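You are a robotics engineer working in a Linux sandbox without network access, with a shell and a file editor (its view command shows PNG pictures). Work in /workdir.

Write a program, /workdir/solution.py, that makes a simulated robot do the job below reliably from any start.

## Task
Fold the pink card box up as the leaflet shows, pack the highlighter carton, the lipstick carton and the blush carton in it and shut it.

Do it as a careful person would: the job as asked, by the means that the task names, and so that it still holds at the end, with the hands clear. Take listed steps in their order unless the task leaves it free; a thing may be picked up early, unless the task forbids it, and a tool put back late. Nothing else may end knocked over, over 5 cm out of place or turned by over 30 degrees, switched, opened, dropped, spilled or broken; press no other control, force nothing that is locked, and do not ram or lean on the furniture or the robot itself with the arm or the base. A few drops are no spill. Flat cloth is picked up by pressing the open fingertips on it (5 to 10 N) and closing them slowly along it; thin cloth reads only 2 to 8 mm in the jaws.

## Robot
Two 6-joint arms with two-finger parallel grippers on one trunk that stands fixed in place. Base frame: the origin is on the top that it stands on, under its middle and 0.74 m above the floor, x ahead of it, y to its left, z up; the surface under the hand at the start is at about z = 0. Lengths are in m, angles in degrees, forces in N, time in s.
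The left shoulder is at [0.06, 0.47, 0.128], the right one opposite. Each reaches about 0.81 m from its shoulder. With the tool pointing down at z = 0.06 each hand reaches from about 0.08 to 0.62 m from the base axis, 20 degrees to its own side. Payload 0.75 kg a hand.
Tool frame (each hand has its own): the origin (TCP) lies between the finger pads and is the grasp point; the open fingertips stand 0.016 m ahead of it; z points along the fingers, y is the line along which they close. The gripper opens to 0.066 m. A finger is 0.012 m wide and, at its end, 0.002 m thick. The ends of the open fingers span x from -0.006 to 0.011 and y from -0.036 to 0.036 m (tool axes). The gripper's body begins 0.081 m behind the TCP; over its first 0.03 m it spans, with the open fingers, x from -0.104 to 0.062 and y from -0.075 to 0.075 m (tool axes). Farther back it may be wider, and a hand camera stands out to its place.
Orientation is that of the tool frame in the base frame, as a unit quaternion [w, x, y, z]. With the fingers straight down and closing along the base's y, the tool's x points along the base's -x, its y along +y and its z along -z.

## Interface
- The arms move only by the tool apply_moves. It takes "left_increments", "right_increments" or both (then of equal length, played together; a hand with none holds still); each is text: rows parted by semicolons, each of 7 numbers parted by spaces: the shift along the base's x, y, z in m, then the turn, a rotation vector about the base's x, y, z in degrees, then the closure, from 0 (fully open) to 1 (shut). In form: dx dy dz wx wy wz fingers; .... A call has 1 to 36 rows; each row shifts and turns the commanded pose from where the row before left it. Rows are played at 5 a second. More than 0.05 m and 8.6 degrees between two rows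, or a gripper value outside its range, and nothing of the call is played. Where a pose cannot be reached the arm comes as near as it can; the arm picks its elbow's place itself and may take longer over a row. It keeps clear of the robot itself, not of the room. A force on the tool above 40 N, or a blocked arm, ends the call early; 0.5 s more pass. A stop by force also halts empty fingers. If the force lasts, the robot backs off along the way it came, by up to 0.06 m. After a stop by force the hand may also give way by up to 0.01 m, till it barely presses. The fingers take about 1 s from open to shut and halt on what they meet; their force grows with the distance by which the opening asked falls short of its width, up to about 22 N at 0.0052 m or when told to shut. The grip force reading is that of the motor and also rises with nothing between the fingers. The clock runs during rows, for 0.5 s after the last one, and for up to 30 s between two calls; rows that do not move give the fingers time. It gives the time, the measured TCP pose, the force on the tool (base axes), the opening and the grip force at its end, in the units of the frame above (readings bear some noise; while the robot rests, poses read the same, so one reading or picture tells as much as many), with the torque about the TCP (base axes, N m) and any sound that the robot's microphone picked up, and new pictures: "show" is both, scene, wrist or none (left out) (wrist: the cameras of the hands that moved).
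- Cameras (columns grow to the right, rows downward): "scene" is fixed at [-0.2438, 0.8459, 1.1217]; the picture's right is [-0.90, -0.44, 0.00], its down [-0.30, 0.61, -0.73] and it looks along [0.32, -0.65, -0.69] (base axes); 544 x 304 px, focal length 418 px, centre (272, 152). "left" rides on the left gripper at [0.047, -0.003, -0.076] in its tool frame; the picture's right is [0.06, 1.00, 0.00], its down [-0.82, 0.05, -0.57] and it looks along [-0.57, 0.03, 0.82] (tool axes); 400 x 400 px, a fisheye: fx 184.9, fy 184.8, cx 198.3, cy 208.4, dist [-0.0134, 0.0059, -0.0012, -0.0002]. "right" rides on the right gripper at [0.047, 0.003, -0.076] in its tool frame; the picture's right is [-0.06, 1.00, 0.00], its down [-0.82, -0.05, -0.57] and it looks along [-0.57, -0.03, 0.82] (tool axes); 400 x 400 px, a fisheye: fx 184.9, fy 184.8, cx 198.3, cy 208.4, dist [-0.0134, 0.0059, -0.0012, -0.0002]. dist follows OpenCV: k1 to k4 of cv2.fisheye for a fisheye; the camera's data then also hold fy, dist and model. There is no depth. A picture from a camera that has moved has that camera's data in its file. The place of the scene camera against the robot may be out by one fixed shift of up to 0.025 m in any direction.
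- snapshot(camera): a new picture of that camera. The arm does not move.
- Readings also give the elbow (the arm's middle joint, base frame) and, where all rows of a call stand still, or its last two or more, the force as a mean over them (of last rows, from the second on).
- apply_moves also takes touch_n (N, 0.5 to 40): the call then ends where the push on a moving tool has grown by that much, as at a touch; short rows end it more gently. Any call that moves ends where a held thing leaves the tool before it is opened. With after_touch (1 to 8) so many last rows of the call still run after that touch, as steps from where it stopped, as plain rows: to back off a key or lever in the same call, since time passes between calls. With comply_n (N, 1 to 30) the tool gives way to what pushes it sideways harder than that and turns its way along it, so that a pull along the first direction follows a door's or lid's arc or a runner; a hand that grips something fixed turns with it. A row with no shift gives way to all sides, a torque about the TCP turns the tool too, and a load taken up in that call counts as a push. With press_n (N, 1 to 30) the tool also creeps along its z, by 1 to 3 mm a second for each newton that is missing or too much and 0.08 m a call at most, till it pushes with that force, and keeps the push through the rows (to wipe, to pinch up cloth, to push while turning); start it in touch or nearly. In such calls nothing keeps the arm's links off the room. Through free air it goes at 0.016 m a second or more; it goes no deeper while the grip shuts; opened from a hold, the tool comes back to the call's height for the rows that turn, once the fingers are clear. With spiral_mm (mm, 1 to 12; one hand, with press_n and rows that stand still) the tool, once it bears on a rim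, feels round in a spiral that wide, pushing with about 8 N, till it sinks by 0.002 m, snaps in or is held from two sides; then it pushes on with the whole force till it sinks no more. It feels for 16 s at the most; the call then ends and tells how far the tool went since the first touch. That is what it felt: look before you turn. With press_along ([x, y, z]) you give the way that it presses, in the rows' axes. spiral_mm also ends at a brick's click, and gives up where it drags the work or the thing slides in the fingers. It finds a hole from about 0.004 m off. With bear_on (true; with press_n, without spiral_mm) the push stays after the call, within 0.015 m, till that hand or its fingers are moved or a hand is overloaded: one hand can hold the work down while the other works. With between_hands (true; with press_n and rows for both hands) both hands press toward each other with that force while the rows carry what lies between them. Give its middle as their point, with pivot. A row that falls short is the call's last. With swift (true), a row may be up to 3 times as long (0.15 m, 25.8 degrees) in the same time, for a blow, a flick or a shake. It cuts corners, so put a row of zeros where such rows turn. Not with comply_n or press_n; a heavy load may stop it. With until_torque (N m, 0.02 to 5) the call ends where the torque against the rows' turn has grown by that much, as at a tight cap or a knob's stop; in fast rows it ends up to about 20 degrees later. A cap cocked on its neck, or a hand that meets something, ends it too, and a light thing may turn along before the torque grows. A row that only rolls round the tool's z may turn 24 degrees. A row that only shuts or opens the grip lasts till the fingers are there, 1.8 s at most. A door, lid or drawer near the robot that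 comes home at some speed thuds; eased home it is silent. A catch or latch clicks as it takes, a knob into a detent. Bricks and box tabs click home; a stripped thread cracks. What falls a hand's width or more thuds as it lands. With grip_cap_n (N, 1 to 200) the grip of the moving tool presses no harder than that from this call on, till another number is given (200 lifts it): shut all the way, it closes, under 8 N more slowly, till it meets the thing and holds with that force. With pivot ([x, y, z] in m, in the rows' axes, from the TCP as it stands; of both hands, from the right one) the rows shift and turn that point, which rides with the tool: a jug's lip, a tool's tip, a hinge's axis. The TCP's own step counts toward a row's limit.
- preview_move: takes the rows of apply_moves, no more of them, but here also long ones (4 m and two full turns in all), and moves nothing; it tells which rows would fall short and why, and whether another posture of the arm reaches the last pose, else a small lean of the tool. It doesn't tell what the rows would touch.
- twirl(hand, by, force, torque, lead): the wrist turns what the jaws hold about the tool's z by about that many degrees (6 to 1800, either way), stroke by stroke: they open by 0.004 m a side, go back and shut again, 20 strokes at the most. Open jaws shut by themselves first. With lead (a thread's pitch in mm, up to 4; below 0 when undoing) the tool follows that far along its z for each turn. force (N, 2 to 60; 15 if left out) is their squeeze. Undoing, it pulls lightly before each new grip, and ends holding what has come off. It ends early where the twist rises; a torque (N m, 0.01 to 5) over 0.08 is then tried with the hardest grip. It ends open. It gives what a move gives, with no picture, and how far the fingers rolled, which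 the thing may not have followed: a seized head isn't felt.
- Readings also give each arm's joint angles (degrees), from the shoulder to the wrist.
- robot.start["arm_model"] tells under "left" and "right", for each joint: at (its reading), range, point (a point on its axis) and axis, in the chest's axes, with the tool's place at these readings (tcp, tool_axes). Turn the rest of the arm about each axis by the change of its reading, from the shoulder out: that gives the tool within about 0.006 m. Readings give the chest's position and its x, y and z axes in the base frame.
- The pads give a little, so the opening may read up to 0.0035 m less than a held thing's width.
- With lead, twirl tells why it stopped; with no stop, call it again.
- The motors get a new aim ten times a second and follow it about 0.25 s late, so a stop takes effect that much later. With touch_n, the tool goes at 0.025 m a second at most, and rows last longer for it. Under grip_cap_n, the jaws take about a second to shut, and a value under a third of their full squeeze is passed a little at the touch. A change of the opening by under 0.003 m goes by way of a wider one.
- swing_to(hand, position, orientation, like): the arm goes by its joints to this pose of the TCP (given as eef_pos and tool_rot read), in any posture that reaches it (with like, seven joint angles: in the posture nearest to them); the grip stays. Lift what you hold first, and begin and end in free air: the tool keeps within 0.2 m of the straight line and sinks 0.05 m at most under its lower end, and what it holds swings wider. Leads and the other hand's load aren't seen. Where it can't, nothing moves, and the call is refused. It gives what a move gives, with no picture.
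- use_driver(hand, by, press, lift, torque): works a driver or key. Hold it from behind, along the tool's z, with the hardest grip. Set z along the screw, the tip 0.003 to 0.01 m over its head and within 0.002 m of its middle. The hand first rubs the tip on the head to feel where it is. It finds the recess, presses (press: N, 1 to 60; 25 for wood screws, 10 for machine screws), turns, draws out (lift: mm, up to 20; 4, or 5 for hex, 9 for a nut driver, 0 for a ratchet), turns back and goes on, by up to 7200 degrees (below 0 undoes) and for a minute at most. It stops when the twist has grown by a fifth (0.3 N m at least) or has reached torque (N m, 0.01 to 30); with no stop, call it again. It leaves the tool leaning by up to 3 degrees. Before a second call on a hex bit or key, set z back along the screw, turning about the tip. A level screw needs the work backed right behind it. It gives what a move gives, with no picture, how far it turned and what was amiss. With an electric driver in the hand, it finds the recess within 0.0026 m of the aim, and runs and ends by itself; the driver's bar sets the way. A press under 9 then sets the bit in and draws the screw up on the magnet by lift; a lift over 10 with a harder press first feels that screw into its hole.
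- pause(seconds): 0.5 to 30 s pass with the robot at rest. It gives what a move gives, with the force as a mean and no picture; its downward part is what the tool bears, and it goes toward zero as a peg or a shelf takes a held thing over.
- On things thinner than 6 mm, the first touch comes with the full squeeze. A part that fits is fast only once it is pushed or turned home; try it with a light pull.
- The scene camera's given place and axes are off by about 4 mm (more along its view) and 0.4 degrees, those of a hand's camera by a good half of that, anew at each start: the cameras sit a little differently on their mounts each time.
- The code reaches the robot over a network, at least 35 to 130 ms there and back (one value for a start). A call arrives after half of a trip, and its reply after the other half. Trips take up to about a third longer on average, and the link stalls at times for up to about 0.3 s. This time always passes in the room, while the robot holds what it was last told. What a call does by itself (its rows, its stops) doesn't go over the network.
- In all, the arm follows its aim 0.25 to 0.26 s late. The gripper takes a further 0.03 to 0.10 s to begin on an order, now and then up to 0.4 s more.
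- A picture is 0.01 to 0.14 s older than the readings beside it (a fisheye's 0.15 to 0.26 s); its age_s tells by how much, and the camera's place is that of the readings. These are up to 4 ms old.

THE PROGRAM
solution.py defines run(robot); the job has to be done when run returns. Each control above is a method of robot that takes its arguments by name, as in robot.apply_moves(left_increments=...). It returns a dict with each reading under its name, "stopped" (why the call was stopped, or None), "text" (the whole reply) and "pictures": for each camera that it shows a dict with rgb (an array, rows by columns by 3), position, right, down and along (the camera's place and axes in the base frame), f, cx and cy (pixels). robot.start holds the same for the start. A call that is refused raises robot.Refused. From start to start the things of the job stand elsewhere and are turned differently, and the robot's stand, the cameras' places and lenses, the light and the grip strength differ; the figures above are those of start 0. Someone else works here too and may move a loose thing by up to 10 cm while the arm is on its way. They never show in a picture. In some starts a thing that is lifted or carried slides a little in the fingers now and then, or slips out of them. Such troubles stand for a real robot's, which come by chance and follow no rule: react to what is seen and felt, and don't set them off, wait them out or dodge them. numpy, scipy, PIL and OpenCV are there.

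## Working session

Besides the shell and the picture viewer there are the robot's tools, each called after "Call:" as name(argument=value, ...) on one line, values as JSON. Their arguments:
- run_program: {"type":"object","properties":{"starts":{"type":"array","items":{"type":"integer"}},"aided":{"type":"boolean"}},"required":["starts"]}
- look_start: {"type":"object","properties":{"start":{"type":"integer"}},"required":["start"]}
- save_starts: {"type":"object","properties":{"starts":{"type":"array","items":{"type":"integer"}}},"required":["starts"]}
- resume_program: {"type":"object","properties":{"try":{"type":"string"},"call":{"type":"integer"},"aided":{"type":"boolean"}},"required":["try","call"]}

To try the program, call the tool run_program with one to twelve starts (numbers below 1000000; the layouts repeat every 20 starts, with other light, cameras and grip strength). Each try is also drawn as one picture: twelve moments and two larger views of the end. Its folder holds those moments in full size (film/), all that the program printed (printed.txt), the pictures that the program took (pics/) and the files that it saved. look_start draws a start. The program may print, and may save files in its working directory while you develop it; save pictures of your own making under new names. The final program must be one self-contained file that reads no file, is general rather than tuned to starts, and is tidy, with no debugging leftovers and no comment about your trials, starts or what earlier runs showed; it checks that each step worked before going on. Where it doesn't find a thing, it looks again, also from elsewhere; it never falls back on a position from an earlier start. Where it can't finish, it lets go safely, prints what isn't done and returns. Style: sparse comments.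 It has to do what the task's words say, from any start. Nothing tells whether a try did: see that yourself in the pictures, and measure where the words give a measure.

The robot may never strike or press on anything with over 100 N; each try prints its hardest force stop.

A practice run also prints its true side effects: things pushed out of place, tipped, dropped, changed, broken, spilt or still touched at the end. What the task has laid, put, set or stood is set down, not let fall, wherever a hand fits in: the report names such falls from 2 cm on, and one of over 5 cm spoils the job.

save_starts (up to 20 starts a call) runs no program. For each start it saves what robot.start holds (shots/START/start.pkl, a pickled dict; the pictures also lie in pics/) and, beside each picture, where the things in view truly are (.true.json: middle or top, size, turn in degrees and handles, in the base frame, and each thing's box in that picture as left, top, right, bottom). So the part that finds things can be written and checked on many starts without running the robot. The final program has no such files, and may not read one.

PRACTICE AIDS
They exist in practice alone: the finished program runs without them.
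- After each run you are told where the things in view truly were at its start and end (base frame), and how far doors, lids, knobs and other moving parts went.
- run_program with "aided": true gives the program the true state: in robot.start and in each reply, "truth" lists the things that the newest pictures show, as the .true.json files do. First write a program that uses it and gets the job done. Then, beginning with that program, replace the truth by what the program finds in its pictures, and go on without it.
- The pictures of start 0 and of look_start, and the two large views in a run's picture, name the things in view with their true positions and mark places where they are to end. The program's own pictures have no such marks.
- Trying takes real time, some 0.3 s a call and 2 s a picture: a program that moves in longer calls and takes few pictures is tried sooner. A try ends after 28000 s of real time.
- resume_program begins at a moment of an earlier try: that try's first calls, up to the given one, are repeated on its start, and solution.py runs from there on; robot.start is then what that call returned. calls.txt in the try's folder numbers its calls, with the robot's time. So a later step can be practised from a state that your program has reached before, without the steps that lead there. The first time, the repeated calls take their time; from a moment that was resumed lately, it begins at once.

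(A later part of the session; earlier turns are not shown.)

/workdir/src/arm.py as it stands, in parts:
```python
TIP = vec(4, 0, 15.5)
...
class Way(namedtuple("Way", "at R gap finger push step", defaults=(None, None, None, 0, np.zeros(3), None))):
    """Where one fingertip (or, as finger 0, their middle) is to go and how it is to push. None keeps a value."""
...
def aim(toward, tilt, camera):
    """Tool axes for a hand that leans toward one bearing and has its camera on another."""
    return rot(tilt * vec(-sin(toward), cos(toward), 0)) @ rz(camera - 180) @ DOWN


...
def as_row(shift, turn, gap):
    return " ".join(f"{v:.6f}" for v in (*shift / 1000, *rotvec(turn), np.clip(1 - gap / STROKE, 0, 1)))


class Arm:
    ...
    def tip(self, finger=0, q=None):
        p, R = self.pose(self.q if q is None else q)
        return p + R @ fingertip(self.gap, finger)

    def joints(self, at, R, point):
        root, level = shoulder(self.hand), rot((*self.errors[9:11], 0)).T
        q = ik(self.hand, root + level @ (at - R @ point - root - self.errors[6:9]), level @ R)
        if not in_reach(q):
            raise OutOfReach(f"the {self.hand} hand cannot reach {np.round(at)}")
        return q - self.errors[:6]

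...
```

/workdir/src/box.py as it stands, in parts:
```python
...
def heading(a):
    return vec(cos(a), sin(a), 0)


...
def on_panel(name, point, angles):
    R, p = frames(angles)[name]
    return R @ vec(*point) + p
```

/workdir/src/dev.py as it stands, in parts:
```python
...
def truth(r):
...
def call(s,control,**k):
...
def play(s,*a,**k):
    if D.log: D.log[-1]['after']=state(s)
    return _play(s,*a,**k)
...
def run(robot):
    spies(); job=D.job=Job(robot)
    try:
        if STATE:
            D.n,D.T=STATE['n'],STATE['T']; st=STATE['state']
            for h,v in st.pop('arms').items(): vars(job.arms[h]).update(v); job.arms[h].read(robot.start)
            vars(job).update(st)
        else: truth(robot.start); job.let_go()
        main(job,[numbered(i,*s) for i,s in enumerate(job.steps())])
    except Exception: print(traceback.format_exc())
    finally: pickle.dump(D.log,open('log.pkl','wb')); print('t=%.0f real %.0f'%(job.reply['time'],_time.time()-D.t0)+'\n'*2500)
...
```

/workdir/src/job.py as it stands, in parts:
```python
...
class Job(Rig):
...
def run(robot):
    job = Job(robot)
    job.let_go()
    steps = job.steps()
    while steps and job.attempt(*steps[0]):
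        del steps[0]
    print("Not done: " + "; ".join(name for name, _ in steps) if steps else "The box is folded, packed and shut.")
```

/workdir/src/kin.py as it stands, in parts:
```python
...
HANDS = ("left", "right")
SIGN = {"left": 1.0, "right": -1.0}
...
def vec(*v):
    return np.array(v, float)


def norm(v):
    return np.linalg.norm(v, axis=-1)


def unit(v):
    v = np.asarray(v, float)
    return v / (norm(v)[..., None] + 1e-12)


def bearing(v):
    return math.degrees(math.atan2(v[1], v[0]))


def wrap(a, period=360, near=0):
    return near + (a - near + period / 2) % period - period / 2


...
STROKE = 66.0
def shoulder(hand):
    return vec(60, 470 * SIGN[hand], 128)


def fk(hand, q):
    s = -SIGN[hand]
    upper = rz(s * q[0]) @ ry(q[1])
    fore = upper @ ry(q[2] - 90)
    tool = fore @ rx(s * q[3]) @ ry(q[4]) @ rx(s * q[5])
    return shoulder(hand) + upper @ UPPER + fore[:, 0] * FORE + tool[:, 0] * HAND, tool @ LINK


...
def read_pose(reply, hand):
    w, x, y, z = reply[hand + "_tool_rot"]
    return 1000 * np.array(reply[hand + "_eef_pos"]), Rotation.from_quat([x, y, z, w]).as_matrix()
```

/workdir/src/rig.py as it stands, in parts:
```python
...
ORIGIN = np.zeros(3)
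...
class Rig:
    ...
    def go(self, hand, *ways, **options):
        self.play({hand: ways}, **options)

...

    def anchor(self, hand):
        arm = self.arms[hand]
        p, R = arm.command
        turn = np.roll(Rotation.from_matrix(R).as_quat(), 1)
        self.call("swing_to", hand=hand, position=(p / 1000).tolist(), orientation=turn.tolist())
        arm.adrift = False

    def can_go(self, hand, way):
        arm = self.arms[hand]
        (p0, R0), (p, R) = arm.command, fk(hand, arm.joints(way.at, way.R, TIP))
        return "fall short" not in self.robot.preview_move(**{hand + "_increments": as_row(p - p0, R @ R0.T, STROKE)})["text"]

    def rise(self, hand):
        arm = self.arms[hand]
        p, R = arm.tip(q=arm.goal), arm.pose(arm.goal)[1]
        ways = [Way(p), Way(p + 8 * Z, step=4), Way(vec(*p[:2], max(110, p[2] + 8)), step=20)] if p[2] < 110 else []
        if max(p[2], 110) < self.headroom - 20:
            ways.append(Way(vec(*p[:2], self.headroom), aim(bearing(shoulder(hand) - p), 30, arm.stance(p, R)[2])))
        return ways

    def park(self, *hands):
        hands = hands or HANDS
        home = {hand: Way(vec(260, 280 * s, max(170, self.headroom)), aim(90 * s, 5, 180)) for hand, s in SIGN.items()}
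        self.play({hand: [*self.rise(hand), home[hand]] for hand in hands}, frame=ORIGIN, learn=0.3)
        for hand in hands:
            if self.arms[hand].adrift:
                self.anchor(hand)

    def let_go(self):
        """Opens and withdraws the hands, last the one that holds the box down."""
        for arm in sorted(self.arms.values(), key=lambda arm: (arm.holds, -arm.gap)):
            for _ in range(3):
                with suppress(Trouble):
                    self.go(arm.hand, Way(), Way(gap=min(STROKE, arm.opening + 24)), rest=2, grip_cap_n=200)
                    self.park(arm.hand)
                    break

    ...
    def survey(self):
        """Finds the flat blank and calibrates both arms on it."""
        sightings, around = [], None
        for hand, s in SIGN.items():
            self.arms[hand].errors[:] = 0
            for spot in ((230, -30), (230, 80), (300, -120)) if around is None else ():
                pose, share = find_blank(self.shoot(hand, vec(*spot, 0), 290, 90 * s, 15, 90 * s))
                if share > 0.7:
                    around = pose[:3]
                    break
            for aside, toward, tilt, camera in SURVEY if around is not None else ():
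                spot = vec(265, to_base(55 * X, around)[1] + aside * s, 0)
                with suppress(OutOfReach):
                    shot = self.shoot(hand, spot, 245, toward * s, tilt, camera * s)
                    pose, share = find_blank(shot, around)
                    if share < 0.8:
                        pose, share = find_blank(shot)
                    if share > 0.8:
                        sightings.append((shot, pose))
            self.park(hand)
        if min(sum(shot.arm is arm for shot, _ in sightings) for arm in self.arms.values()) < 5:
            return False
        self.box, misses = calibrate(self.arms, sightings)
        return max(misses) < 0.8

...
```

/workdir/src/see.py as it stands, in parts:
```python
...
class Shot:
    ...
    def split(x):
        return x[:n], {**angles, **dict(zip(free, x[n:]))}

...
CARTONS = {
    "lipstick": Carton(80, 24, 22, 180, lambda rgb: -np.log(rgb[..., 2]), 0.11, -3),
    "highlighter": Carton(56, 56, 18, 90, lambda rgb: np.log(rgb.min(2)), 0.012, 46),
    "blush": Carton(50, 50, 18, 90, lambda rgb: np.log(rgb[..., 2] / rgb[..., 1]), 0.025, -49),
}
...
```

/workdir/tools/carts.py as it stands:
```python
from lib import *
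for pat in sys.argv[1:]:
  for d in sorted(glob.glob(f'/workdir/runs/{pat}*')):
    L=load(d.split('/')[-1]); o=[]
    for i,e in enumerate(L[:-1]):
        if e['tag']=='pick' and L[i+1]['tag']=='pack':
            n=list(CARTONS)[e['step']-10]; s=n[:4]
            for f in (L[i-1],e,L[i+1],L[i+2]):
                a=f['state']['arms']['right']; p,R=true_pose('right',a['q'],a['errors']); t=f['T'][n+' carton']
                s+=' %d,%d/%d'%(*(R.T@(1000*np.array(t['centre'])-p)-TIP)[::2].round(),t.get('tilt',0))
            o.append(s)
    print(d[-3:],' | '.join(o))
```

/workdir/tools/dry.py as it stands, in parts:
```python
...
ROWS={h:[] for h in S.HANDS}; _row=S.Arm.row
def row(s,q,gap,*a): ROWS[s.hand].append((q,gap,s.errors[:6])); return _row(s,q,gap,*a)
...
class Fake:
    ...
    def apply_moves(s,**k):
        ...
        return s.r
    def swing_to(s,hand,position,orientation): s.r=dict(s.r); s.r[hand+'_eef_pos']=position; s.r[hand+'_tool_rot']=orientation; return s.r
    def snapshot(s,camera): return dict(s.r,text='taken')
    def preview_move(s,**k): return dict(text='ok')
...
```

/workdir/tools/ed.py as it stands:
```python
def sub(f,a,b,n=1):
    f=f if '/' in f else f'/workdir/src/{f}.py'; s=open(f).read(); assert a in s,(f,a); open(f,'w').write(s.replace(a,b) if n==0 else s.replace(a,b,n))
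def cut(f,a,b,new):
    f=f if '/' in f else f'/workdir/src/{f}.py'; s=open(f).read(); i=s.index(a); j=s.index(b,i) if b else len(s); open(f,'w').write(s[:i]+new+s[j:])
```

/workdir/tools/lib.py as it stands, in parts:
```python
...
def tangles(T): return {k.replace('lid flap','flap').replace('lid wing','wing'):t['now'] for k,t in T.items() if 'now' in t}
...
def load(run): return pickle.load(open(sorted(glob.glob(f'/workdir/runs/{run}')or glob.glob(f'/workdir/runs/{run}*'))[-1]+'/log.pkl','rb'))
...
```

```bash
cd /workdir; cat > /tmp/e.py <<'E'
from ed import *
cut('rig','    def anchor(self','    def can_go','''    def home(self, hand):
        return Way(vec(260, 280 * SIGN[hand], max(170, self.headroom)), aim(90 * SIGN[hand], 5, 180))

    def swing_home(self, hand):
        """Puts the arm in its working posture; unlike rows, this leaves no doubt about the commanded pose."""
        arm = self.arms[hand]
        arm.row(arm.joints(*self.home(hand)[:2], TIP), arm.gap, np.zeros(3), TIP)
        p, R = arm.command
        pose = {"position": (p / 1000).tolist(), "orientation": np.roll(Rotation.from_matrix(R).as_quat(), 1).tolist()}
        self.call("swing_to", hand=hand, like=np.insert(arm.goal, 2, 0).tolist(), **pose)
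        arm.adrift = False

''')
cut('rig','        home = {hand: Way(vec(260','    def let_go','''        self.play({hand: [*self.rise(hand), self.home(hand)] for hand in hands}, frame=ORIGIN, learn=0.3)
        for hand in hands:
            if self.arms[hand].adrift:
                self.swing_home(hand)

''')
sub('rig','''        sightings, around = [], None
        for hand, s in SIGN.items():
            self.arms[hand].errors[:] = 0
''','''        for arm in sorted(self.arms.values(), key=lambda arm: abs(arm.tip()[1])):
            arm.errors[:] = 0
            self.swing_home(arm.hand)
        sightings, around = [], None
        for hand, s in SIGN.items():
''')
sub('job','''    job = Job(robot)
    job.let_go()
''','''    job = Job(robot)
''')
sub('dev','truth(robot.start); job.let_go()','truth(robot.start)')
sub('/workdir/tools/dry.py',"def swing_to(s,hand,position,orientation): s.r=dict(s.r);","def swing_to(s,hand,position,orientation,like): s.r=dict(s.r); ROWS[hand].clear(); s.r[hand+'_joint angles']=like;")
E
./py /tmp/e.py
cat > exp/prev.py <<'E'
def main(job,steps):
    for h in HANDS: job.swing_home(h); print(job.arms[h].q, job.reply['text'][:0])
    arm=job.arms['right']; why=set()
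    for b in (60,90,115):
        job.go('right',Way(vec(60,-470,100)+190*heading(b),aim(0,0,b+180)),frame=ORIGIN)
        for off in (0,-45,45,-80,80):
            o=[]
            for tilt in (0,8,16,24):
                last=None
                for r in range(190,89,-10):
                    at=vec(60,-470,2)+r*heading(b); R=aim(b+off,tilt,b+off+180)
                    try: (p0,R0),(p,R)=arm.command,fk('right',arm.joints(at,R,TIP))
                    except OutOfReach: last='%sL'%last; break
                    t=job.robot.preview_move(right_increments=as_row(p-p0,R@R0.T,STROKE))['text']
                    if 'fall short' in t: why.add(re.sub(r'[-\d.]{3,}','N',t)[:230]); break
                    last=r
                o.append(last)
            print(b,off,o)
    print(*why,sep='\n')
E
./mk prev; ./py - <<'E'
import pickle,numpy as np
for i in range(20):
    s=pickle.load(open(f'/workdir/shots/{i}/start.pkl','rb')); print(i,*[np.round(np.array(s[h+'_eef_pos'])*1000).astype(int) for h in('left','right')],end=' | ')
E
```

```text
steps 0 None
0 [396 471 246] [ 348 -483  251] | 1 [395 470 203] [ 288 -304  337] | 2 [396 470 270] [ 394 -449  276] | 3 [289 -12 208] [ 298 -385  258] | 4 [396 471 272] [ 328 -485  278] | 5 [396 470 267] [ 322 -421  273] | 6 [396 471 253] [ 353 -386  258] | 7 [397 471 290] [ 296 -452  295] | 8 [396 471 248] [ 298 -369  254] | 9 [396 469 270] [ 296 -382  273] | 10 [396 469 252] [ 360 -420  257] | 11 [395 471 203] [ 324 -488  304] | 12 [396 470 203] [ 318 -470  309] | 13 [395 470 203] [ 299 -377  297] | 14 [395 471 203] [ 370 -446  317] | 15 [288 -15 204] [ 369 -424  244] | 16 [397 470 265] [ 371 -422  271] | 17 [395 470 203] [ 305 -384  315] | 18 [396 471 225] [ 329 -370  231] | 19 [395 470 203] [ 294 -365  313] | 
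```

Call:
run_program(starts=[118], aided=true)

```text
start 118: the program ran to its end; ended at 42 s after 319 calls; force stops 0; side effects: none; picture: runs/039_start118/film.png
truly, at the start (base frame, m): pink card box middle [0.186, 0.026, 0.001], turned -119.0 degrees; highlighter carton middle [0.076, -0.251, 0.017], turned -86.0 degrees; pink card box inside top [0.188, 0.025, 0.003], turned -119.0 degrees; lipstick carton middle [0.164, -0.253, 0.019], turned -97.0 degrees; blush carton middle [0.251, -0.256, 0.017], turned -100.0 degrees; pink card box back wall middle [0.267, -0.019, 0.001], turned to -0.0 degrees (shut 90.0, open 0.0); pink card box lid middle [0.343, -0.061, 0.001], turned to -0.0 degrees (shut 90.0, open 0.0); pink card box left back ear middle [0.323, 0.084, 0.001], turned to 0.0 degrees (shut 90.0, open 0.0); white wash cloth middle [0.305, -0.442, 0.019], its own corners [[0.378, -0.394, 0.003], [0.371, -0.505, 0.003], [0.236, -0.401, 0.003], [0.378, -0.367, 0.013]], 36% lying open; pink card box left lid wing middle [0.398, 0.031, 0.001], turned to 0.0 degrees (shut 90.0, open 0.0); pink card box right back ear middle [0.21, -0.121, 0.001], turned to 0.0 degrees (shut 90.0, open 0.0); pink card box right lid wing middle [0.295, -0.156, 0.001], turned to 0.0 degrees (shut 90.0, open 0.0); pink card box left side middle [0.243, 0.129, 0.001], turned to -0.0 degrees (shut 90.0, open 0.0); pink card box lid flap middle [0.416, -0.101, 0.001], turned to 0.0 degrees (shut 90.0, open 0.0); pink card box right side middle [0.129, -0.077, 0.001], turned to -0.0 degrees (shut 90.0, open 0.0); pink card box front wall middle [0.106, 0.07, 0.001], turned to -0.0 degrees (shut 90.0, open 0.0)
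truly, at the end (base frame, m): pink card box middle [0.186, 0.026, 0.001], turned -119.0 degrees; highlighter carton middle [0.076, -0.251, 0.017], turned -86.0 degrees; pink card box inside top [0.188, 0.025, 0.003], turned -119.0 degrees; lipstick carton middle [0.164, -0.253, 0.019], turned -97.0 degrees; blush carton middle [0.251, -0.256, 0.017], turned -100.0 degrees; narrow work board middle [0.164, -0.253, 0.004], turned -92.0 degrees; pink card box left lid wing middle [0.398, 0.031, 0.001], turned to 0.0 degrees (shut 90.0, open 0.0); pink card box left back ear middle [0.323, 0.084, 0.001], turned to 0.0 degrees (shut 90.0, open 0.0); pink card box right side middle [0.129, -0.077, 0.001], turned to -0.0 degrees (shut 90.0, open 0.0); box leaflet middle [0.593, -0.031, 0.133], turned -85.0 degrees; pink card box lid middle [0.343, -0.061, 0.001], turned to -0.0 degrees (shut 90.0, open 0.0); pink card box back wall middle [0.267, -0.019, 0.001], turned to -0.0 degrees (shut 90.0, open 0.0); pink card box left side middle [0.243, 0.129, 0.001], turned to -0.0 degrees (shut 90.0, open 0.0); pink card box right front ear middle [0.049, -0.033, 0.001], turned to -0.0 degrees (shut 90.0, open 0.0); pink card box right back ear middle [0.21, -0.121, 0.001], turned to 0.0 degrees (shut 90.0, open 0.0); pink card box lid flap middle [0.416, -0.101, 0.001], turned to 0.0 degrees (shut 90.0, open 0.0)
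truly, parts that move: pink card box back wall turns from 90 (shut) to 0 (open) degrees: -0 at the start, -0 to -0 on the way, -0 at the end; pink card box lid turns from 90 (shut) to 0 (open) degrees: -0 at the start, -0 to -0 on the way, -0 at the end; pink card box left back ear turns from 90 (shut) to 0 (open) degrees: 0 at the start, 0 to 0 on the way, 0 at the end; pink card box left lid wing turns from 90 (shut) to 0 (open) degrees: 0 at the start, 0 to 0 on the way, 0 at the end; pink card box right back ear turns from 90 (shut) to 0 (open) degrees: 0 at the start, 0 to 0 on the way, 0 at the end; pink card box right lid wing turns from 90 (shut) to 0 (open) degrees: 0 at the start, 0 to 0 on the way, 0 at the end; pink card box left side turns from 90 (shut) to 0 (open) degrees: -0 at the start, -0 to -0 on the way, -0 at the end; pink card box lid flap turns from 90 (shut) to 0 (open) degrees: 0 at the start, 0 to 0 on the way, 0 at the end
```

```bash
cd /workdir; ./pr 039_start118 260; ./py tools/carts.py 038
```

```text
runs/039_start118
#1 swing_home  narr(164 -253 4 -2/0)
[ 49.6  44.   19.3   3.2 118.9  50.8] 
#2 swing_home  
[ 40.1 -16.4 116.    3.8  77.9  39.5] 
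#3 main |r[154 -306 99] e[-0.8 -0.8 -0.8] F[3 5 1]  
60 0 [140, 130, 120, 110]
60 -45 [180, 170, 160, 150]
60 45 [160, 150, 150, 140]
60 -80 [180, 180, 180, 180]
60 80 [180, 180, 170, 170]
#4 main |r[60 -282 99] e[0.2 -1.6 -1.1] F[1 -4 0]  
90 0 [130, 120, 120, 110]
90 -45 [160, 150, 150, 140]
90 45 [170, 170, 160, 150]
90 -80 [180, 170, 170, 160]
90 80 [180, 180, 170, 180]
#5 main |r[-20 -299 98] e[-0.1 -0.9 -2.2] F[2 -3 -1]  
115 0 [130, 120, 110, 110]
115 -45 [170, 170, 150, 140]
115 45 [170, 160, 150, 140]
115 -80 [180, 180, 180, 180]
115 80 [180, 180, 180, 180]
right hand would fall short: row 1 (row 1: the arm would meet the robot's body; short by N m and N degrees; no clear posture reaches the last pose from here; it does with the tool turned by [N, N, N] degrees about the base axes)
t=32 real 76
100 lips 2,-3/0 2,-4/0 1,-4/0 0,-4/0 | high 2,-2/0 3,-2/0 0,-2/1 -1,-3/0 | blus -1,-1/0 -1,-1/0 0,-2/1 0,-2/1
101 lips 13,-4/90 13,-4/90 14,-5/91 13,-5/91
104 lips 0,-3/0 0,-3/0 -2,-4/0 -2,-4/0 | high 4,-2/0 4,-2/0 0,-3/1 -1,-3/1 | blus -1,-2/0 -2,-1/0 -1,-2/1 -1,-2/1
108 lips 3,-4/0 3,-4/0 2,-4/1 2,-3/0 | high 18,-3/0 12,8/35 11,8/34 15,-3/2
111 lips -1,-2/0 0,-2/0 -1,-4/0 -1,-3/0 | high 19,-2/0 20,-2/0 21,-3/1 21,-3/1 | blus -4,-3/0 -4,-3/0 4,-4/1 4,-4/1
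115 lips 2,-6/0 2,-6/0 1,-6/0 2,-6/0 | high 1,-2/0 1,-2/0 -2,-2/1 -2,-2/1 | blus 0,-5/0 0,-4/0 -3,-4/1 -2,-5/1
117 lips 3,-3/0 4,-3/0 3,-4/0 3,-4/0 | high 2,-4/0 2,-3/0 1,-4/1 1,-4/1 | blus 2,-2/0 2,-2/0 3,-2/1 2,-2/1
118 
```

```bash
cd /workdir; ./py - <<'E'
from lib import *
L=load('039_start118')
for e in L[:4]: print(e['time'],e['left_eef_pos'],e['left_joint angles'],e['left_contact_force'],e['left_elbow'],e['stopped'])
print(L[0]['text'][:1500])
L=load('038_start118')
for e in L[:8]: print(e['time'],e['left_eef_pos'],e['left_joint angles'],e['left_contact_force'],e['left_elbow'],e['stopped'])
for i in (3,15):
    s=pickle.load(open(f'/workdir/shots/{i}/start.pkl','rb')); print(s['left_joint angles'],s['left_tool_rot'],[j['range'] for j in s['arm_model']['left']['joints']] if 'joints' in s['arm_model']['left'] else s['arm_model']['left'].keys())
E
head -5 runs/039_start118/calls.txt
```

```text
2.8 [0.3845, 0.0744, 0.2378] [49.5, 51.5, 0.0, 4.3, 3.5, 126.5, 51.3] [14.7, -16.0, 9.2] [0.236, 0.263, 0.2679] None
4.0 [0.3844, 0.0745, 0.2381] [49.6, 51.4, 0.0, 4.3, 3.5, 126.5, 51.3] [13.4, -17.3, 10.2] [0.236, 0.263, 0.2689] None
6.8 [0.3842, 0.0743, 0.2387] [49.6, 51.3, 0.0, 4.3, 3.5, 126.5, 51.3] [14.7, -17.6, 10.0] [0.236, 0.263, 0.2689] None
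18.9 [0.3834, 0.0745, 0.2415] [49.6, 51.0, 0.0, 4.3, 3.5, 126.5, 51.3] [14.0, -17.5, 12.1] [0.2351, 0.264, 0.2699] None
time: 2.8
left_eef_pos: [0.3845, 0.0744, 0.2378]
left_tool_rot: [-0.031, 0.002, 1.0, -0.001]
left_contact_force: [14.7, -16.0, 9.2]
left_torque: [-0.19, -0.23, 0.09]
left_opening: 0.066
left_gripper_force: 0.1
left_joint angles: [49.5, 51.5, 0.0, 4.3, 3.5, 126.5, 51.3]
left_elbow: [0.236, 0.263, 0.2679]
right_eef_pos: [0.3038, -0.3639, 0.2379]
right_tool_rot: [-0.006, -0.001, 1.0, -0.001]
right_contact_force: [0.6, 0.3, 0.3]
right_torque: [-0.09, 0.09, -0.02]
right_opening: 0.066
right_gripper_force: 0.1
right_joint angles: [23.3, -17.2, 0.0, 106.1, 0.3, 91.8, 23.2]
right_elbow: [0.0311, -0.483, 0.432]
chest position: [0.0, 0.0001, 0.1279]
chest axes: [[1.0, 0.0, 0.0], [0.0, 1.0, 0.0], [0.0, 0.0, 1.0]]
1.4 [0.2874, -0.0151, 0.2054] [64.9, 51.6, 0.0, 11.1, -0.1, 118.1, 64.7] [0.3, 1.2, 1.4] [0.175, 0.223, 0.2679] None
2.8 [0.2874, -0.0151, 0.2054] [64.9, 51.7, 0.0, 11.0, -0.1, 118.1, 64.7] [-0.6, 0.3, 0.7] [0.175, 0.2228, 0.2669] None
3.6 [0.2874, -0.0151, 0.2053] [64.9, 51.7, 0.0, 11.0, -0.1, 118.1, 64.7] [-0.5, 0.6, 1.4] [0.175, 0.2228, 0.2669] None
8.2 [0.2364, -0.038, 0.2097] [69.1, 54.8, 0.0, 3.7, 5.4, 120.7, -15.9] [5.0, -15.0, 6.2] [0.1601, 0.2089, 0.2519] None
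16.3 [0.2661, -0.0093, 0.1701] [66.3, 59.0, 0.0, 4.1, 1.4, 126.6, -135.3] [10.3, -24.3, 13.4] [0.176, 0.206, 0.2311] None
19.3 [0.2979, 0.0062, 0.1663] [57.6, 60.0, 0.0, 4.5, 17.2, 126.6, -123.9] [15.3, -24.5, 13.0] [0.215, 0.2249, 0.2271] None
23.4 [0.2115, -0.0289, 0.1617] [78.1, 60.9, 0.0, 3.4, -16.3, 127.0, -50.6] [4.7, -18.4, 9.2] [0.1199, 0.1848, 0.222] None
27.7 [0.3861, 0.0661, 0.144] [40.2, 64.9, 0.0, 5.2, 37.9, 126.7, -5.3] [22.8, -20.3, 11.8] [0.2869, 0.2789, 0.2009] None
[64.6, 46.1, 0.0, 21.5, 0.0, 112.8, 64.3] [-0.001, 0.003, 1.0, 0.003] dict_keys(['at', 'range', 'point', 'axis', 'slides', 'tcp', 'tool_axes'])
[64.8, 49.4, 0.0, 15.8, 0.0, 115.8, 64.5] [-0.003, 0.003, 1.0, 0.008] dict_keys(['at', 'range', 'point', 'axis', 'slides', 'tcp', 'tool_axes'])
1 2.8 s swing_to
2 4.0 s swing_to
3 6.8 s apply_moves
4 6.9 s preview_move
5 7.0 s preview_move
```

View /workdir/runs/039_start118/film.png

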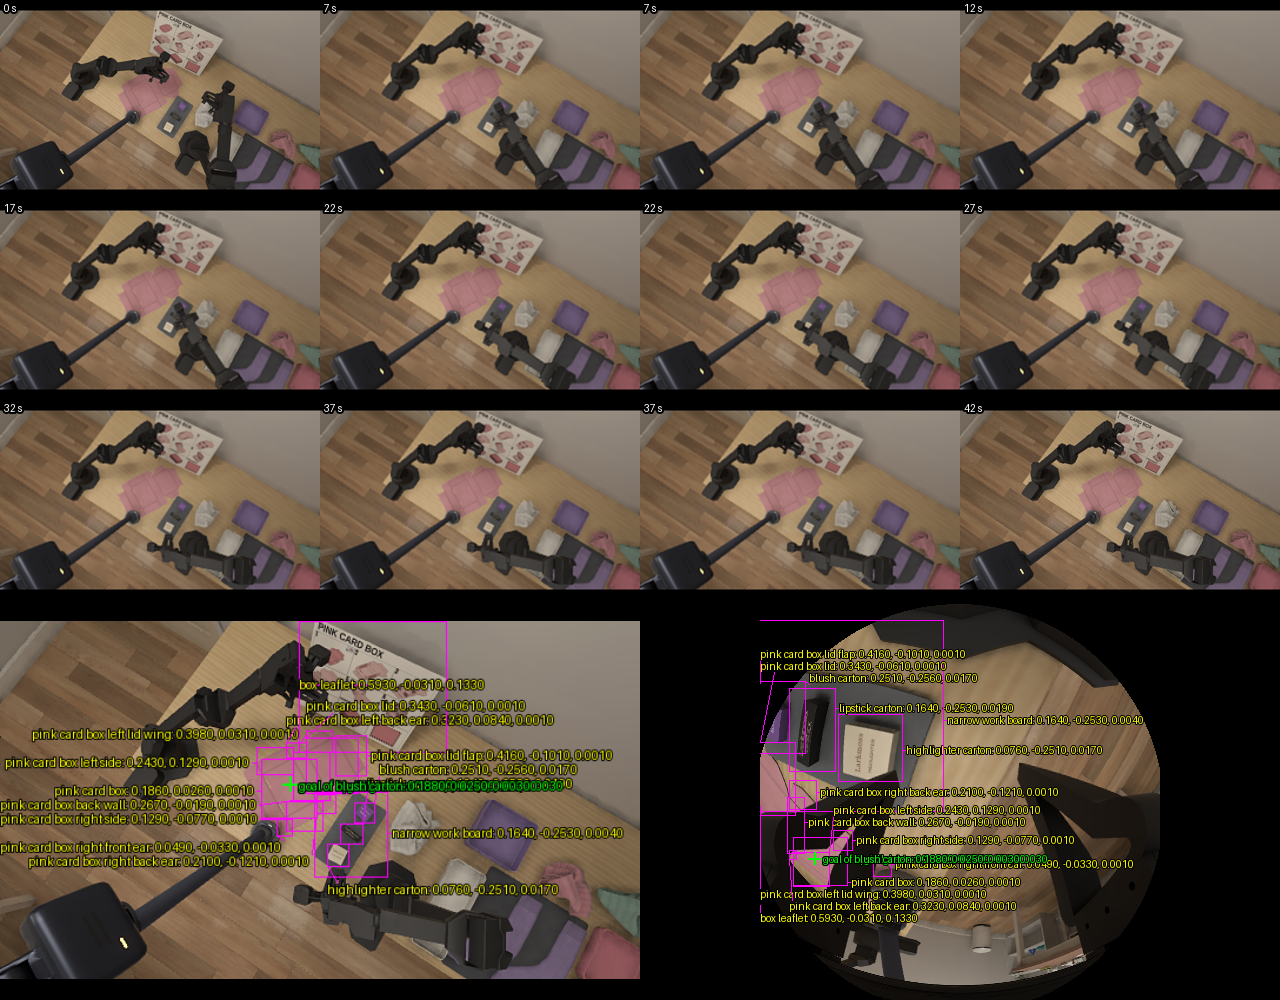

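```bash
cd /workdir; cat > exp/elbow.py <<'E'
def main(job,steps):
    r=job.robot; inn=unit((shoulder('left')-job.arms['left'].tip())*(1,1,0))
    def mv(tag,*rows):
        o=r.apply_moves(left_increments=';'.join(as_row(a*inn+b*Z,np.eye(3),STROKE) for a,b in rows))
        print(tag,np.round(1000*np.array(o['left_eef_pos'])),o['left_joint angles'],o['left_contact_force'],o['stopped'],'OOR'*('out of reach' in o['text']))
    mv('A down+in',(5,-10),(5,-10),(10,-10))
    mv('  in',(20,0))
    mv('back',(-20,10),(-20,10),(0,10))
    mv('B up+in',(5,5),(5,5),(10,0))
    mv('  A from there',(5,-10),(5,-10),(10,-10))
    mv('back',(-20,10),(-20,10))
    mv('A down+in',(5,-10),(5,-10),(10,-10))
    mv('back far',(-20,15),(-15,15))
    mv('C',(20,-20),(20,-20))
    mv('back',(-10,20),(-15,20))
    mv('D flat',(20,0),(20,0))
    mv('back',(-20,0),(-20,0))
    mv('E steep',(2,-15),(2,-15))
    mv('  in',(20,-5))
E
./mk elbow
```

```text
steps 0 None
```

Call:
run_program(starts=[118], aided=true)

```text
start 118: the program ran to its end; ended at 15 s after 14 calls; force stops 0; side effects: none; picture: runs/040_start118/film.png
truly, at the start (base frame, m): pink card box middle [0.186, 0.026, 0.001], turned -119.0 degrees; highlighter carton middle [0.076, -0.251, 0.017], turned -86.0 degrees; pink card box inside top [0.188, 0.025, 0.003], turned -119.0 degrees; lipstick carton middle [0.164, -0.253, 0.019], turned -97.0 degrees; blush carton middle [0.251, -0.256, 0.017], turned -100.0 degrees; pink card box back wall middle [0.267, -0.019, 0.001], turned to -0.0 degrees (shut 90.0, open 0.0); pink card box lid middle [0.343, -0.061, 0.001], turned to -0.0 degrees (shut 90.0, open 0.0); pink card box left back ear middle [0.323, 0.084, 0.001], turned to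 0.0 degrees (shut 90.0, open 0.0); white wash cloth middle [0.305, -0.442, 0.019], its own corners [[0.378, -0.394, 0.003], [0.371, -0.505, 0.003], [0.236, -0.401, 0.003], [0.378, -0.367, 0.013]], 36% lying open; pink card box left lid wing middle [0.398, 0.031, 0.001], turned to 0.0 degrees (shut 90.0, open 0.0); pink card box right back ear middle [0.21, -0.121, 0.001], turned to 0.0 degrees (shut 90.0, open 0.0); pink card box right lid wing middle [0.295, -0.156, 0.001], turned to 0.0 degrees (shut 90.0, open 0.0); pink card box left side middle [0.243, 0.129, 0.001], turned to -0.0 degrees (shut 90.0, open 0.0); pink card box lid flap middle [0.416, -0.101, 0.001], turned to 0.0 degrees (shut 90.0, open 0.0); pink card box right side middle [0.129, -0.077, 0.001], turned to -0.0 degrees (shut 90.0, open 0.0); pink card box front wall middle [0.106, 0.07, 0.001], turned to -0.0 degrees (shut 90.0, open 0.0)
truly, at the end (base frame, m): pink card box middle [0.186, 0.026, 0.001], turned -119.0 degrees; highlighter carton middle [0.076, -0.251, 0.017], turned -86.0 degrees; pink card box inside top [0.188, 0.025, 0.003], turned -119.0 degrees; lipstick carton middle [0.164, -0.253, 0.019], turned -97.0 degrees; blush carton middle [0.251, -0.256, 0.017], turned -100.0 degrees; pink card box back wall middle [0.267, -0.019, 0.001], turned to -0.0 degrees (shut 90.0, open 0.0); pink card box lid middle [0.343, -0.061, 0.001], turned to -0.0 degrees (shut 90.0, open 0.0); pink card box left back ear middle [0.323, 0.084, 0.001], turned to 0.0 degrees (shut 90.0, open 0.0); pink card box left lid wing middle [0.398, 0.031, 0.001], turned to 0.0 degrees (shut 90.0, open 0.0); pink card box right back ear middle [0.21, -0.121, 0.001], turned to 0.0 degrees (shut 90.0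, open 0.0); pink card box left side middle [0.243, 0.129, 0.001], turned to -0.0 degrees (shut 90.0, open 0.0); pink card box right lid wing middle [0.295, -0.156, 0.001], turned to 0.0 degrees (shut 90.0, open 0.0); white wash cloth middle [0.305, -0.442, 0.019], its own corners [[0.378, -0.394, 0.003], [0.371, -0.505, 0.003], [0.236, -0.401, 0.003], [0.378, -0.367, 0.013]], 36% lying open; pink card box lid flap middle [0.416, -0.101, 0.001], turned to 0.0 degrees (shut 90.0, open 0.0); pink card box right side middle [0.129, -0.077, 0.001], turned to -0.0 degrees (shut 90.0, open 0.0); pink card box front wall middle [0.106, 0.07, 0.001], turned to -0.0 degrees (shut 90.0, open 0.0)
truly, parts that move: pink card box back wall turns from 90 (shut) to 0 (open) degrees: -0 at the start, -0 to -0 on the way, -0 at the end; pink card box lid turns from 90 (shut) to 0 (open) degrees: -0 at the start, -0 to -0 on the way, -0 at the end; pink card box left back ear turns from 90 (shut) to 0 (open) degrees: 0 at the start, 0 to 0 on the way, 0 at the end; pink card box left lid wing turns from 90 (shut) to 0 (open) degrees: 0 at the start, 0 to 0 on the way, 0 at the end; pink card box right back ear turns from 90 (shut) to 0 (open) degrees: 0 at the start, 0 to 0 on the way, 0 at the end; pink card box right lid wing turns from 90 (shut) to 0 (open) degrees: 0 at the start, 0 to 0 on the way, 0 at the end; pink card box left side turns from 90 (shut) to 0 (open) degrees: -0 at the start, -0 to -0 on the way, -0 at the end; pink card box lid flap turns from 90 (shut) to 0 (open) degrees: 0 at the start, 0 to 0 on the way, 0 at the end
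```

```bash
cd /workdir; ./pr 040_start118 260
```

```text
runs/040_start118
A down+in [286. -11. 183.] [64.9, 57.4, 0.0, 4.1, -0.1, 123.4, 64.6] [11.2, -22.5, 13.6] None 
  in [286. -11. 183.] [64.9, 57.4, 0.0, 4.1, -0.2, 123.4, 64.6] [11.7, -22.8, 14.2] None 
back [288. -17. 192.] [64.9, 54.9, 0.0, 7.3, -0.1, 119.9, 64.7] [-1.1, 1.9, -5.0] None 
B up+in [282.  -3. 201.] [64.9, 55.6, 0.0, 4.0, -0.2, 125.6, 64.7] [10.0, -20.3, 10.8] None 
  A from there [281.  -1. 201.] [64.9, 55.6, 0.0, 4.0, -0.2, 126.1, 64.7] [10.1, -23.1, 14.3] None 
back [288. -16. 191.] [64.9, 55.4, 0.0, 6.7, -0.1, 120.5, 64.7] [-1.8, 4.1, -5.4] None 
A down+in [285.  -9. 178.] [64.9, 58.0, 0.0, 4.1, -0.2, 124.2, 64.7] [10.9, -23.8, 14.1] None 
back far [290. -21. 182.] [64.9, 55.7, 0.0, 7.8, -0.1, 118.7, 64.7] [-2.3, 2.5, -4.0] None OOR
C [287. -13. 177.] [64.9, 58.1, 0.0, 4.1, -0.1, 123.1, 64.7] [11.6, -23.2, 13.8] None 
back [285.  -8. 177.] [64.9, 58.2, 0.0, 4.1, -0.1, 124.5, 64.7] [9.2, -21.1, 8.6] None 
D flat [283.  -5. 178.] [64.9, 58.1, 0.0, 4.1, -0.2, 125.6, 64.7] [9.5, -19.9, 6.6] None 
back [284.  -8. 178.] [64.9, 58.1, 0.0, 4.1, -0.1, 124.7, 64.7] [8.1, -18.4, 7.2] None 
E steep [285.  -9. 177.] [64.9, 58.1, 0.0, 4.1, -0.1, 124.4, 64.7] [10.5, -21.7, 12.8] None 
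  in [285.  -9. 177.] [64.9, 58.1, 0.0, 4.1, -0.1, 124.4, 64.7] [10.8, -23.1, 11.9] None 
t=0 real 20
```

```bash
cd /workdir; cat > exp/elbow.py <<'E'
def main(job,steps):
    r=job.robot; arm=job.arms['left']; print(r.start['arm_model']['left']['range']); q0=np.delete(r.start['left_joint angles'],2); cmd=[read_pose(r.start,'left')]
    def mv(tag,*qs):
        rows=[]
        for q in qs:
            (p0,R0),(p,R)=cmd[0],fk('left',q); cmd[0]=(p,R); rows.append(as_row(p-p0,R@R0.T,STROKE))
        o=r.apply_moves(left_increments=';'.join(rows))
        print(tag,np.round(1000*np.array(o['left_eef_pos'])),o['left_joint angles'],o['left_contact_force'],o['stopped'],'OOR'*('out of reach' in o['text']))
    def line(a,b,n=4): return np.linspace(a,b,n+1)[1:]
    d=lambda a,b,c:q0+vec(0,a,b,0,c,0)
    mv('pitch',*line(q0,d(3,8,7)))
    mv('  on',*line(d(3,8,7),d(-12,24,-12)))
    mv('back',*line(d(-12,24,-12),q0))
    mv('wrong',*line(q0,d(-2,-5,-8)))
    mv('level',*line(d(-2,-5,-8),d(3,-6,3)))
    mv('pitch',*line(d(3,-6,3),d(3,8,7)))
    mv('  on',*line(d(3,8,7),d(-12,24,-12)))
    mv('back',*line(d(-12,24,-12),q0))
    mv('wrong',*line(q0,d(-2,-5,-8)))
    mv('level',*line(d(-2,-5,-8),d(1.5,-3,1.5)))
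    mv('pitch',*line(d(1.5,-3,1.5),d(6,1,7)),*line(d(6,1,7),d(3,10,7),2))
    mv('  on',*line(d(3,10,7),d(-12,24,-12)))
E
./mk elbow
```

```text
steps 0 None
```

Call:
run_program(starts=[118], aided=true)

```text
start 118: the program ran to its end; ended at 18 s after 12 calls; force stops 0; side effects: none; picture: runs/041_start118/film.png
truly, at the start (base frame, m): pink card box middle [0.186, 0.026, 0.001], turned -119.0 degrees; highlighter carton middle [0.076, -0.251, 0.017], turned -86.0 degrees; pink card box inside top [0.188, 0.025, 0.003], turned -119.0 degrees; lipstick carton middle [0.164, -0.253, 0.019], turned -97.0 degrees; blush carton middle [0.251, -0.256, 0.017], turned -100.0 degrees; pink card box back wall middle [0.267, -0.019, 0.001], turned to -0.0 degrees (shut 90.0, open 0.0); pink card box lid middle [0.343, -0.061, 0.001], turned to -0.0 degrees (shut 90.0, open 0.0); pink card box left back ear middle [0.323, 0.084, 0.001], turned to 0.0 degrees (shut 90.0, open 0.0); white wash cloth middle [0.305, -0.442, 0.019], its own corners [[0.378, -0.394, 0.003], [0.371, -0.505, 0.003], [0.236, -0.401, 0.003], [0.378, -0.367, 0.013]], 36% lying open; pink card box left lid wing middle [0.398, 0.031, 0.001], turned to 0.0 degrees (shut 90.0, open 0.0); pink card box right back ear middle [0.21, -0.121, 0.001], turned to 0.0 degrees (shut 90.0, open 0.0); pink card box right lid wing middle [0.295, -0.156, 0.001], turned to 0.0 degrees (shut 90.0, open 0.0); pink card box left side middle [0.243, 0.129, 0.001], turned to -0.0 degrees (shut 90.0, open 0.0); pink card box lid flap middle [0.416, -0.101, 0.001], turned to 0.0 degrees (shut 90.0, open 0.0); pink card box right side middle [0.129, -0.077, 0.001], turned to -0.0 degrees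 (shut 90.0, open 0.0); pink card box front wall middle [0.106, 0.07, 0.001], turned to -0.0 degrees (shut 90.0, open 0.0)
truly, at the end (base frame, m): pink card box middle [0.186, 0.026, 0.001], turned -119.0 degrees; highlighter carton middle [0.076, -0.251, 0.017], turned -86.0 degrees; pink card box inside top [0.188, 0.025, 0.003], turned -119.0 degrees; lipstick carton middle [0.164, -0.253, 0.019], turned -97.0 degrees; blush carton middle [0.251, -0.256, 0.017], turned -100.0 degrees; pink card box back wall middle [0.267, -0.019, 0.001], turned to -0.0 degrees (shut 90.0, open 0.0); pink card box lid middle [0.343, -0.061, 0.001], turned to -0.0 degrees (shut 90.0, open 0.0); pink card box left back ear middle [0.323, 0.084, 0.001], turned to 0.0 degrees (shut 90.0, open 0.0); pink card box left lid wing middle [0.398, 0.031, 0.001], turned to 0.0 degrees (shut 90.0, open 0.0); white wash cloth middle [0.305, -0.442, 0.019], its own corners [[0.378, -0.394, 0.003], [0.371, -0.505, 0.003], [0.236, -0.401, 0.003], [0.378, -0.367, 0.013]], 36% lying open; pink card box right back ear middle [0.21, -0.121, 0.001], turned to 0.0 degrees (shut 90.0, open 0.0); pink card box left side middle [0.243, 0.129, 0.001], turned to -0.0 degrees (shut 90.0, open 0.0); pink card box right lid wing middle [0.295, -0.156, 0.001], turned to 0.0 degrees (shut 90.0, open 0.0); pink card box right side middle [0.129, -0.077, 0.001], turned to -0.0 degrees (shut 90.0, open 0.0); pink card box lid flap middle [0.416, -0.101, 0.001], turned to 0.0 degrees (shut 90.0, open 0.0); pink card box front wall middle [0.106, 0.07, 0.001], turned to -0.0 degrees (shut 90.0, open 0.0)
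truly, parts that move: pink card box back wall turns from 90 (shut) to 0 (open) degrees: -0 at the start, -0 to -0 on the way, -0 at the end; pink card box lid turns from 90 (shut) to 0 (open) degrees: -0 at the start, -0 to -0 on the way, -0 at the end; pink card box left back ear turns from 90 (shut) to 0 (open) degrees: 0 at the start, 0 to 0 on the way, 0 at the end; pink card box left lid wing turns from 90 (shut) to 0 (open) degrees: 0 at the start, 0 to 0 on the way, 0 at the end; pink card box right back ear turns from 90 (shut) to 0 (open) degrees: 0 at the start, 0 to 0 on the way, 0 at the end; pink card box right lid wing turns from 90 (shut) to 0 (open) degrees: 0 at the start, 0 to 0 on the way, 0 at the end; pink card box left side turns from 90 (shut) to 0 (open) degrees: -0 at the start, -0 to -0 on the way, -0 at the end; pink card box lid flap turns from 90 (shut) to 0 (open) degrees: 0 at the start, 0 to 0 on the way, 0 at the end
```

```bash
cd /workdir; ./pr 041_start118 260
```

```text
runs/041_start118
[[-175.0, 175.0], [-104.0, 70.0], [0.0, 0.0], [2.0, 178.0], [-175.0, 175.0], [-105.0, 126.0], [-175.0, 175.0]]
pitch [274.  14. 149.] [64.9, 54.3, 0.0, 19.4, -0.1, 124.6, 64.6] [2.0, -2.8, 0.5] None 
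  on [283.  -6. 190.] [64.9, 41.5, 0.0, 33.8, 0.1, 106.9, 64.7] [5.4, -12.8, 3.1] None 
back [287. -15. 205.] [64.9, 48.3, 0.0, 17.8, 0.0, 114.6, 64.7] [-3.1, 6.1, -1.7] None 
wrong [299. -43. 239.] [64.9, 45.8, 0.0, 16.4, 0.1, 105.2, 64.7] [0.1, 0.4, -1.5] None 
level [287. -15. 206.] [64.9, 48.6, 0.0, 17.1, 0.1, 115.0, 64.7] [-2.3, 6.3, -1.8] None 
pitch [274.  14. 151.] [64.9, 53.8, 0.0, 20.0, 0.1, 124.3, 64.7] [-0.8, 0.7, 0.9] None 
  on [282.  -5. 189.] [64.9, 40.9, 0.0, 35.1, 0.1, 106.4, 64.7] [5.8, -12.9, 3.4] None 
back [287. -15. 204.] [64.9, 48.3, 0.0, 17.8, 0.1, 114.6, 64.7] [-3.0, 6.3, -0.8] None 
wrong [299. -42. 253.] [64.9, 46.0, 0.0, 13.3, 0.0, 106.1, 64.7] [-0.8, 2.1, -0.4] None 
level [287. -16. 204.] [64.9, 50.1, 0.0, 14.5, -0.1, 116.3, 64.7] [-1.3, 3.1, 0.4] None 
pitch [271.  19. 141.] [64.9, 53.4, 0.0, 23.3, 0.0, 124.0, 64.8] [-3.5, 9.3, -1.6] None 
  on [282.  -6. 190.] [64.9, 40.8, 0.0, 35.0, 0.1, 106.3, 64.9] [5.6, -12.7, 3.6] None 
t=0 real 19
```

```bash
cd /workdir; ./py - <<'E'
from lib import *
for i in range(20):
    C={}
    for c in('scene','right','left'):
        for t in json.load(open(f'/workdir/shots/{i}/pics/000_{c}.true.json'))['things']:
            if t['name'].endswith('carton') and 'goal' not in t['name']: C[t['name'].split()[0]]=t
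    o=[]
    for n,t in sorted(C.items()):
        d=1000*np.array(t['centre'])-shoulder('right'); o.append('%s r%d b%d off%d'%(n[:4],norm(d[:2]),bearing(d),wrap(t['yaw']-bearing(d),CARTONS[n].period)))
    print(i,' | '.join(o))
E
```

```text
0 blus r191 b49 off24 | high r176 b106 off-18 | lips r161 b76 off0
1 blus r157 b73 off13 | high r277 b37 off-26 | lips r207 b50 off39
2 blus r278 b49 off33 | high r207 b88 off8 | lips r229 b65 off20
3 blus r287 b52 off29 | high r229 b90 off5 | lips r244 b69 off15
4 blus r207 b45 off36 | high r151 b101 off-5 | lips r158 b68 off16
5 blus r230 b45 off37 | high r164 b94 off1 | lips r180 b65 off19
6 blus r382 b37 off-39 | high r248 b58 off43 | lips r311 b45 off45
7 blus r204 b44 off33 | high r159 b101 off-9 | lips r160 b69 off11
8 blus r223 b41 off44 | high r136 b92 off7 | lips r162 b60 off28
9 blus r272 b50 off27 | high r223 b90 off1 | lips r233 b68 off12
10 blus r148 b68 off14 | high r271 b31 off-24 | lips r200 b44 off41
11 blus r211 b40 off40 | high r141 b96 off-1 | lips r157 b62 off21
12 blus r214 b47 off34 | high r161 b101 off-5 | lips r168 b70 off14
13 blus r351 b23 off-33 | high r207 b45 off-41 | lips r274 b31 off51
14 blus r262 b56 off26 | high r219 b98 off-1 | lips r224 b75 off10
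15 blus r338 b32 off-37 | high r204 b57 off41 | lips r264 b41 off46
16 blus r265 b42 off41 | high r171 b82 off15 | lips r205 b57 off29
17 blus r232 b47 off42 | high r149 b97 off6 | lips r174 b66 off26
18 blus r286 b48 off31 | high r219 b86 off7 | lips r240 b64 off18
19 blus r255 b37 off43 | high r162 b80 off14 | lips r194 b54 off29
```

```bash
cd /workdir; cat > tools/tuck.py <<'E'
from lib import *
for pat in sys.argv[1:]:
  for d in sorted(glob.glob(f'/workdir/runs/{pat}*')):
    L=[e for e in load(d.split('/')[-1])]; o=[]; prev=None; top=0
    for e in L:
        if e['tag']!='tuck_lid': prev=None; continue
        A=tangles(e['T']); p=on_panel('flap',(285.8,0,0),A); top=max(top,A['flap'])
        if prev is not None and prev[0][2]>56.5>=p[2]:
            k=(prev[0][2]-56)/(prev[0][2]-p[2]); o.append('tip x %.1f (%.0f,%.0f)->(%.0f,%.0f) flap %.0f->%.0f wall %.0f'%(prev[0][0]+min(k,1)*(p[0]-prev[0][0]),*prev[0][::2],*p[::2],prev[1],A['flap'],A['back wall']))
        prev=p,A['flap']
    if top: A=tangles(L[-1]['T']); print(d[-3:],' | '.join(o),'max %.0f'%top,'end %.1f+%.1f'%(A['back wall'],A['lid']))
E
./py tools/tuck.py 038 036
```

```text
100  max 98 end 87.6+92.5
104  max 99 end 87.7+93.5
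111  max 99 end 87.6+91.5
115  max 98 end 87.6+92.3
117  max 98 end 87.6+91.2
```

```bash
cd /workdir; ./pr 038_start115 150 | grep tuck_lid | head -11;  ./pr 038_start100 150 | grep tuck_lid; ./py - <<'E'
from lib import *
for r in (100,104,111,115,117):
    print(r,[tuple(on_panel('flap',(285.8,0,0),tangles(e['T']))[::2].round().astype(int).tolist()) for e in load(f'038_start{r}') if e['tag']=='tuck_lid'][6:12])
E
```

```text
#334 tuck_lid |l[-2 48 131] e[-1.4 -0. 0.4] F[1 -1 3]  blus(294 13 12 -10/1) lips(246 21 14 -12/1) high(199 30 13 -100/1) pink(244 22 2 80/1) l=42
#335 tuck_lid |l[-2 47 129] e[-0.5 -1.1 -1.5] F[6 3 -2]  
#336 tuck_lid |l[-42 48 146] e[-1.6 -0.4 0.4] F[6 2 -1]  blus(294 14 12 -10/0) lips(246 21 14 -12/0) high(199 30 12 -100/0) pink(244 22 2 80/0) f=50
#337 tuck_lid |l[-47 48 133] e[-1.5 0. -0.2] F[6 3 -1]  f=62 l=45
#338 tuck_lid |l[-49 48 122] e[-2.3 0.1 1.7] F[5 2 0]  f=71 l=50
#339 tuck_lid |l[-50 48 106] e[-1.7 0. 0.8] F[6 3 0]  f=74 l=62
#340 tuck_lid |l[-51 48 94] e[-2.6 -0.1 1.8] F[6 3 0]  f=83 l=65
#341 tuck_lid |l[-50 48 88] e[-2.1 -0.1 2.6] F[6 2 1]  f=90 l=67
#342 tuck_lid |l[-51 48 76] e[-1.3 0.1 1. ] F[-4 -1 4]  f=94 l=72
#343 tuck_lid |l[-53 48 72] e[-1.1 -0.2 9.9] F[1 2 13]  l=74 rw=91
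#344 tuck_lid |l[-4 48 83] e[-0.6 -0.3 9.4] F[-3 -2 10]  f=97 l=69
#336 tuck_lid |l[-1 49 133] e[0.1 0.8 2.1] F[2 1 4]  blus(288 19 13 -99/1) lips(249 19 15 -9/1) high(197 33 13 -99/1) pink(244 24 2 81/1) l=40
#337 tuck_lid |l[-2 48 131] e[-0.3 0.2 0.2] F[6 3 0]  
#338 tuck_lid |l[-41 48 148] e[-0.6 0.1 2.5] F[6 4 -1]  blus(288 19 12 -99/0) lips(249 20 14 -9/0) high(197 33 12 -99/0) pink(244 24 2 81/0) f=51
#339 tuck_lid |l[-45 48 135] e[-0. 0.3 2.2] F[6 3 -2]  f=65 l=43
#340 tuck_lid |l[-47 48 124] e[-0.1 0.2 3.7] F[5 2 0]  f=77 l=47
#341 tuck_lid |l[-49 48 108] e[-0.6 0.4 2.3] F[7 3 0]  f=79 l=60
#342 tuck_lid |l[-48 48 96] e[-0.2 0.3 3.4] F[6 3 0]  f=90 l=63
#343 tuck_lid |l[-48 48 90] e[-0.3 -0.5 4.3] F[5 3 1]  f=96
#344 tuck_lid |l[-49 48 80] e[0.6 -0.1 5. ] F[-5 -1 5]  f=98 l=69
#345 tuck_lid |l[-52 48 69] e[-0.5 0.1 6.5] F[-5 -2 6]  blus(288 19 11 -100/0) high(197 33 12 -100/0) l=76 rw=90
#346 tuck_lid |l[-2 50 71] e[1.5 2.3 -2.5] F[-8 -4 0]  f=94 l=81
#347 tuck_lid |l[-2 50 71] e[1.4 2.3 -1.2] F[-7 -3 1]  blus(288 19 12 -99/0)
#348 tuck_lid |l[-4 50 64] e[2.4 2.1 -3.8] F[-6 -3 2]  high(197 33 12 -99/0) f=92 l=86
#349 tuck_lid |l[-4 50 62] e[2.4 1.7 -1.1] F[1 0 4]  l=88
#350 tuck_lid |l[-5 50 58] e[1.8 1.7 -0.9] F[1 1 4]  f=89 l=91
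#351 tuck_lid |l[-6 50 56] e[1.7 1.6 -0.9] F[0 1 4]  
100 [(57, 149), (56, 143), (47, 137), (33, 129), (23, 123), (23, 123)]
104 [(55, 149), (51, 142), (43, 134), (30, 128), (21, 121), (21, 121)]
111 [(56, 148), (56, 142), (45, 134), (33, 128), (23, 123), (23, 123)]
115 [(53, 152), (49, 144), (41, 137), (37, 135), (46, 137), (48, 137)]
117 [(57, 152), (55, 146), (47, 137), (35, 131), (26, 125), (25, 125)]
```

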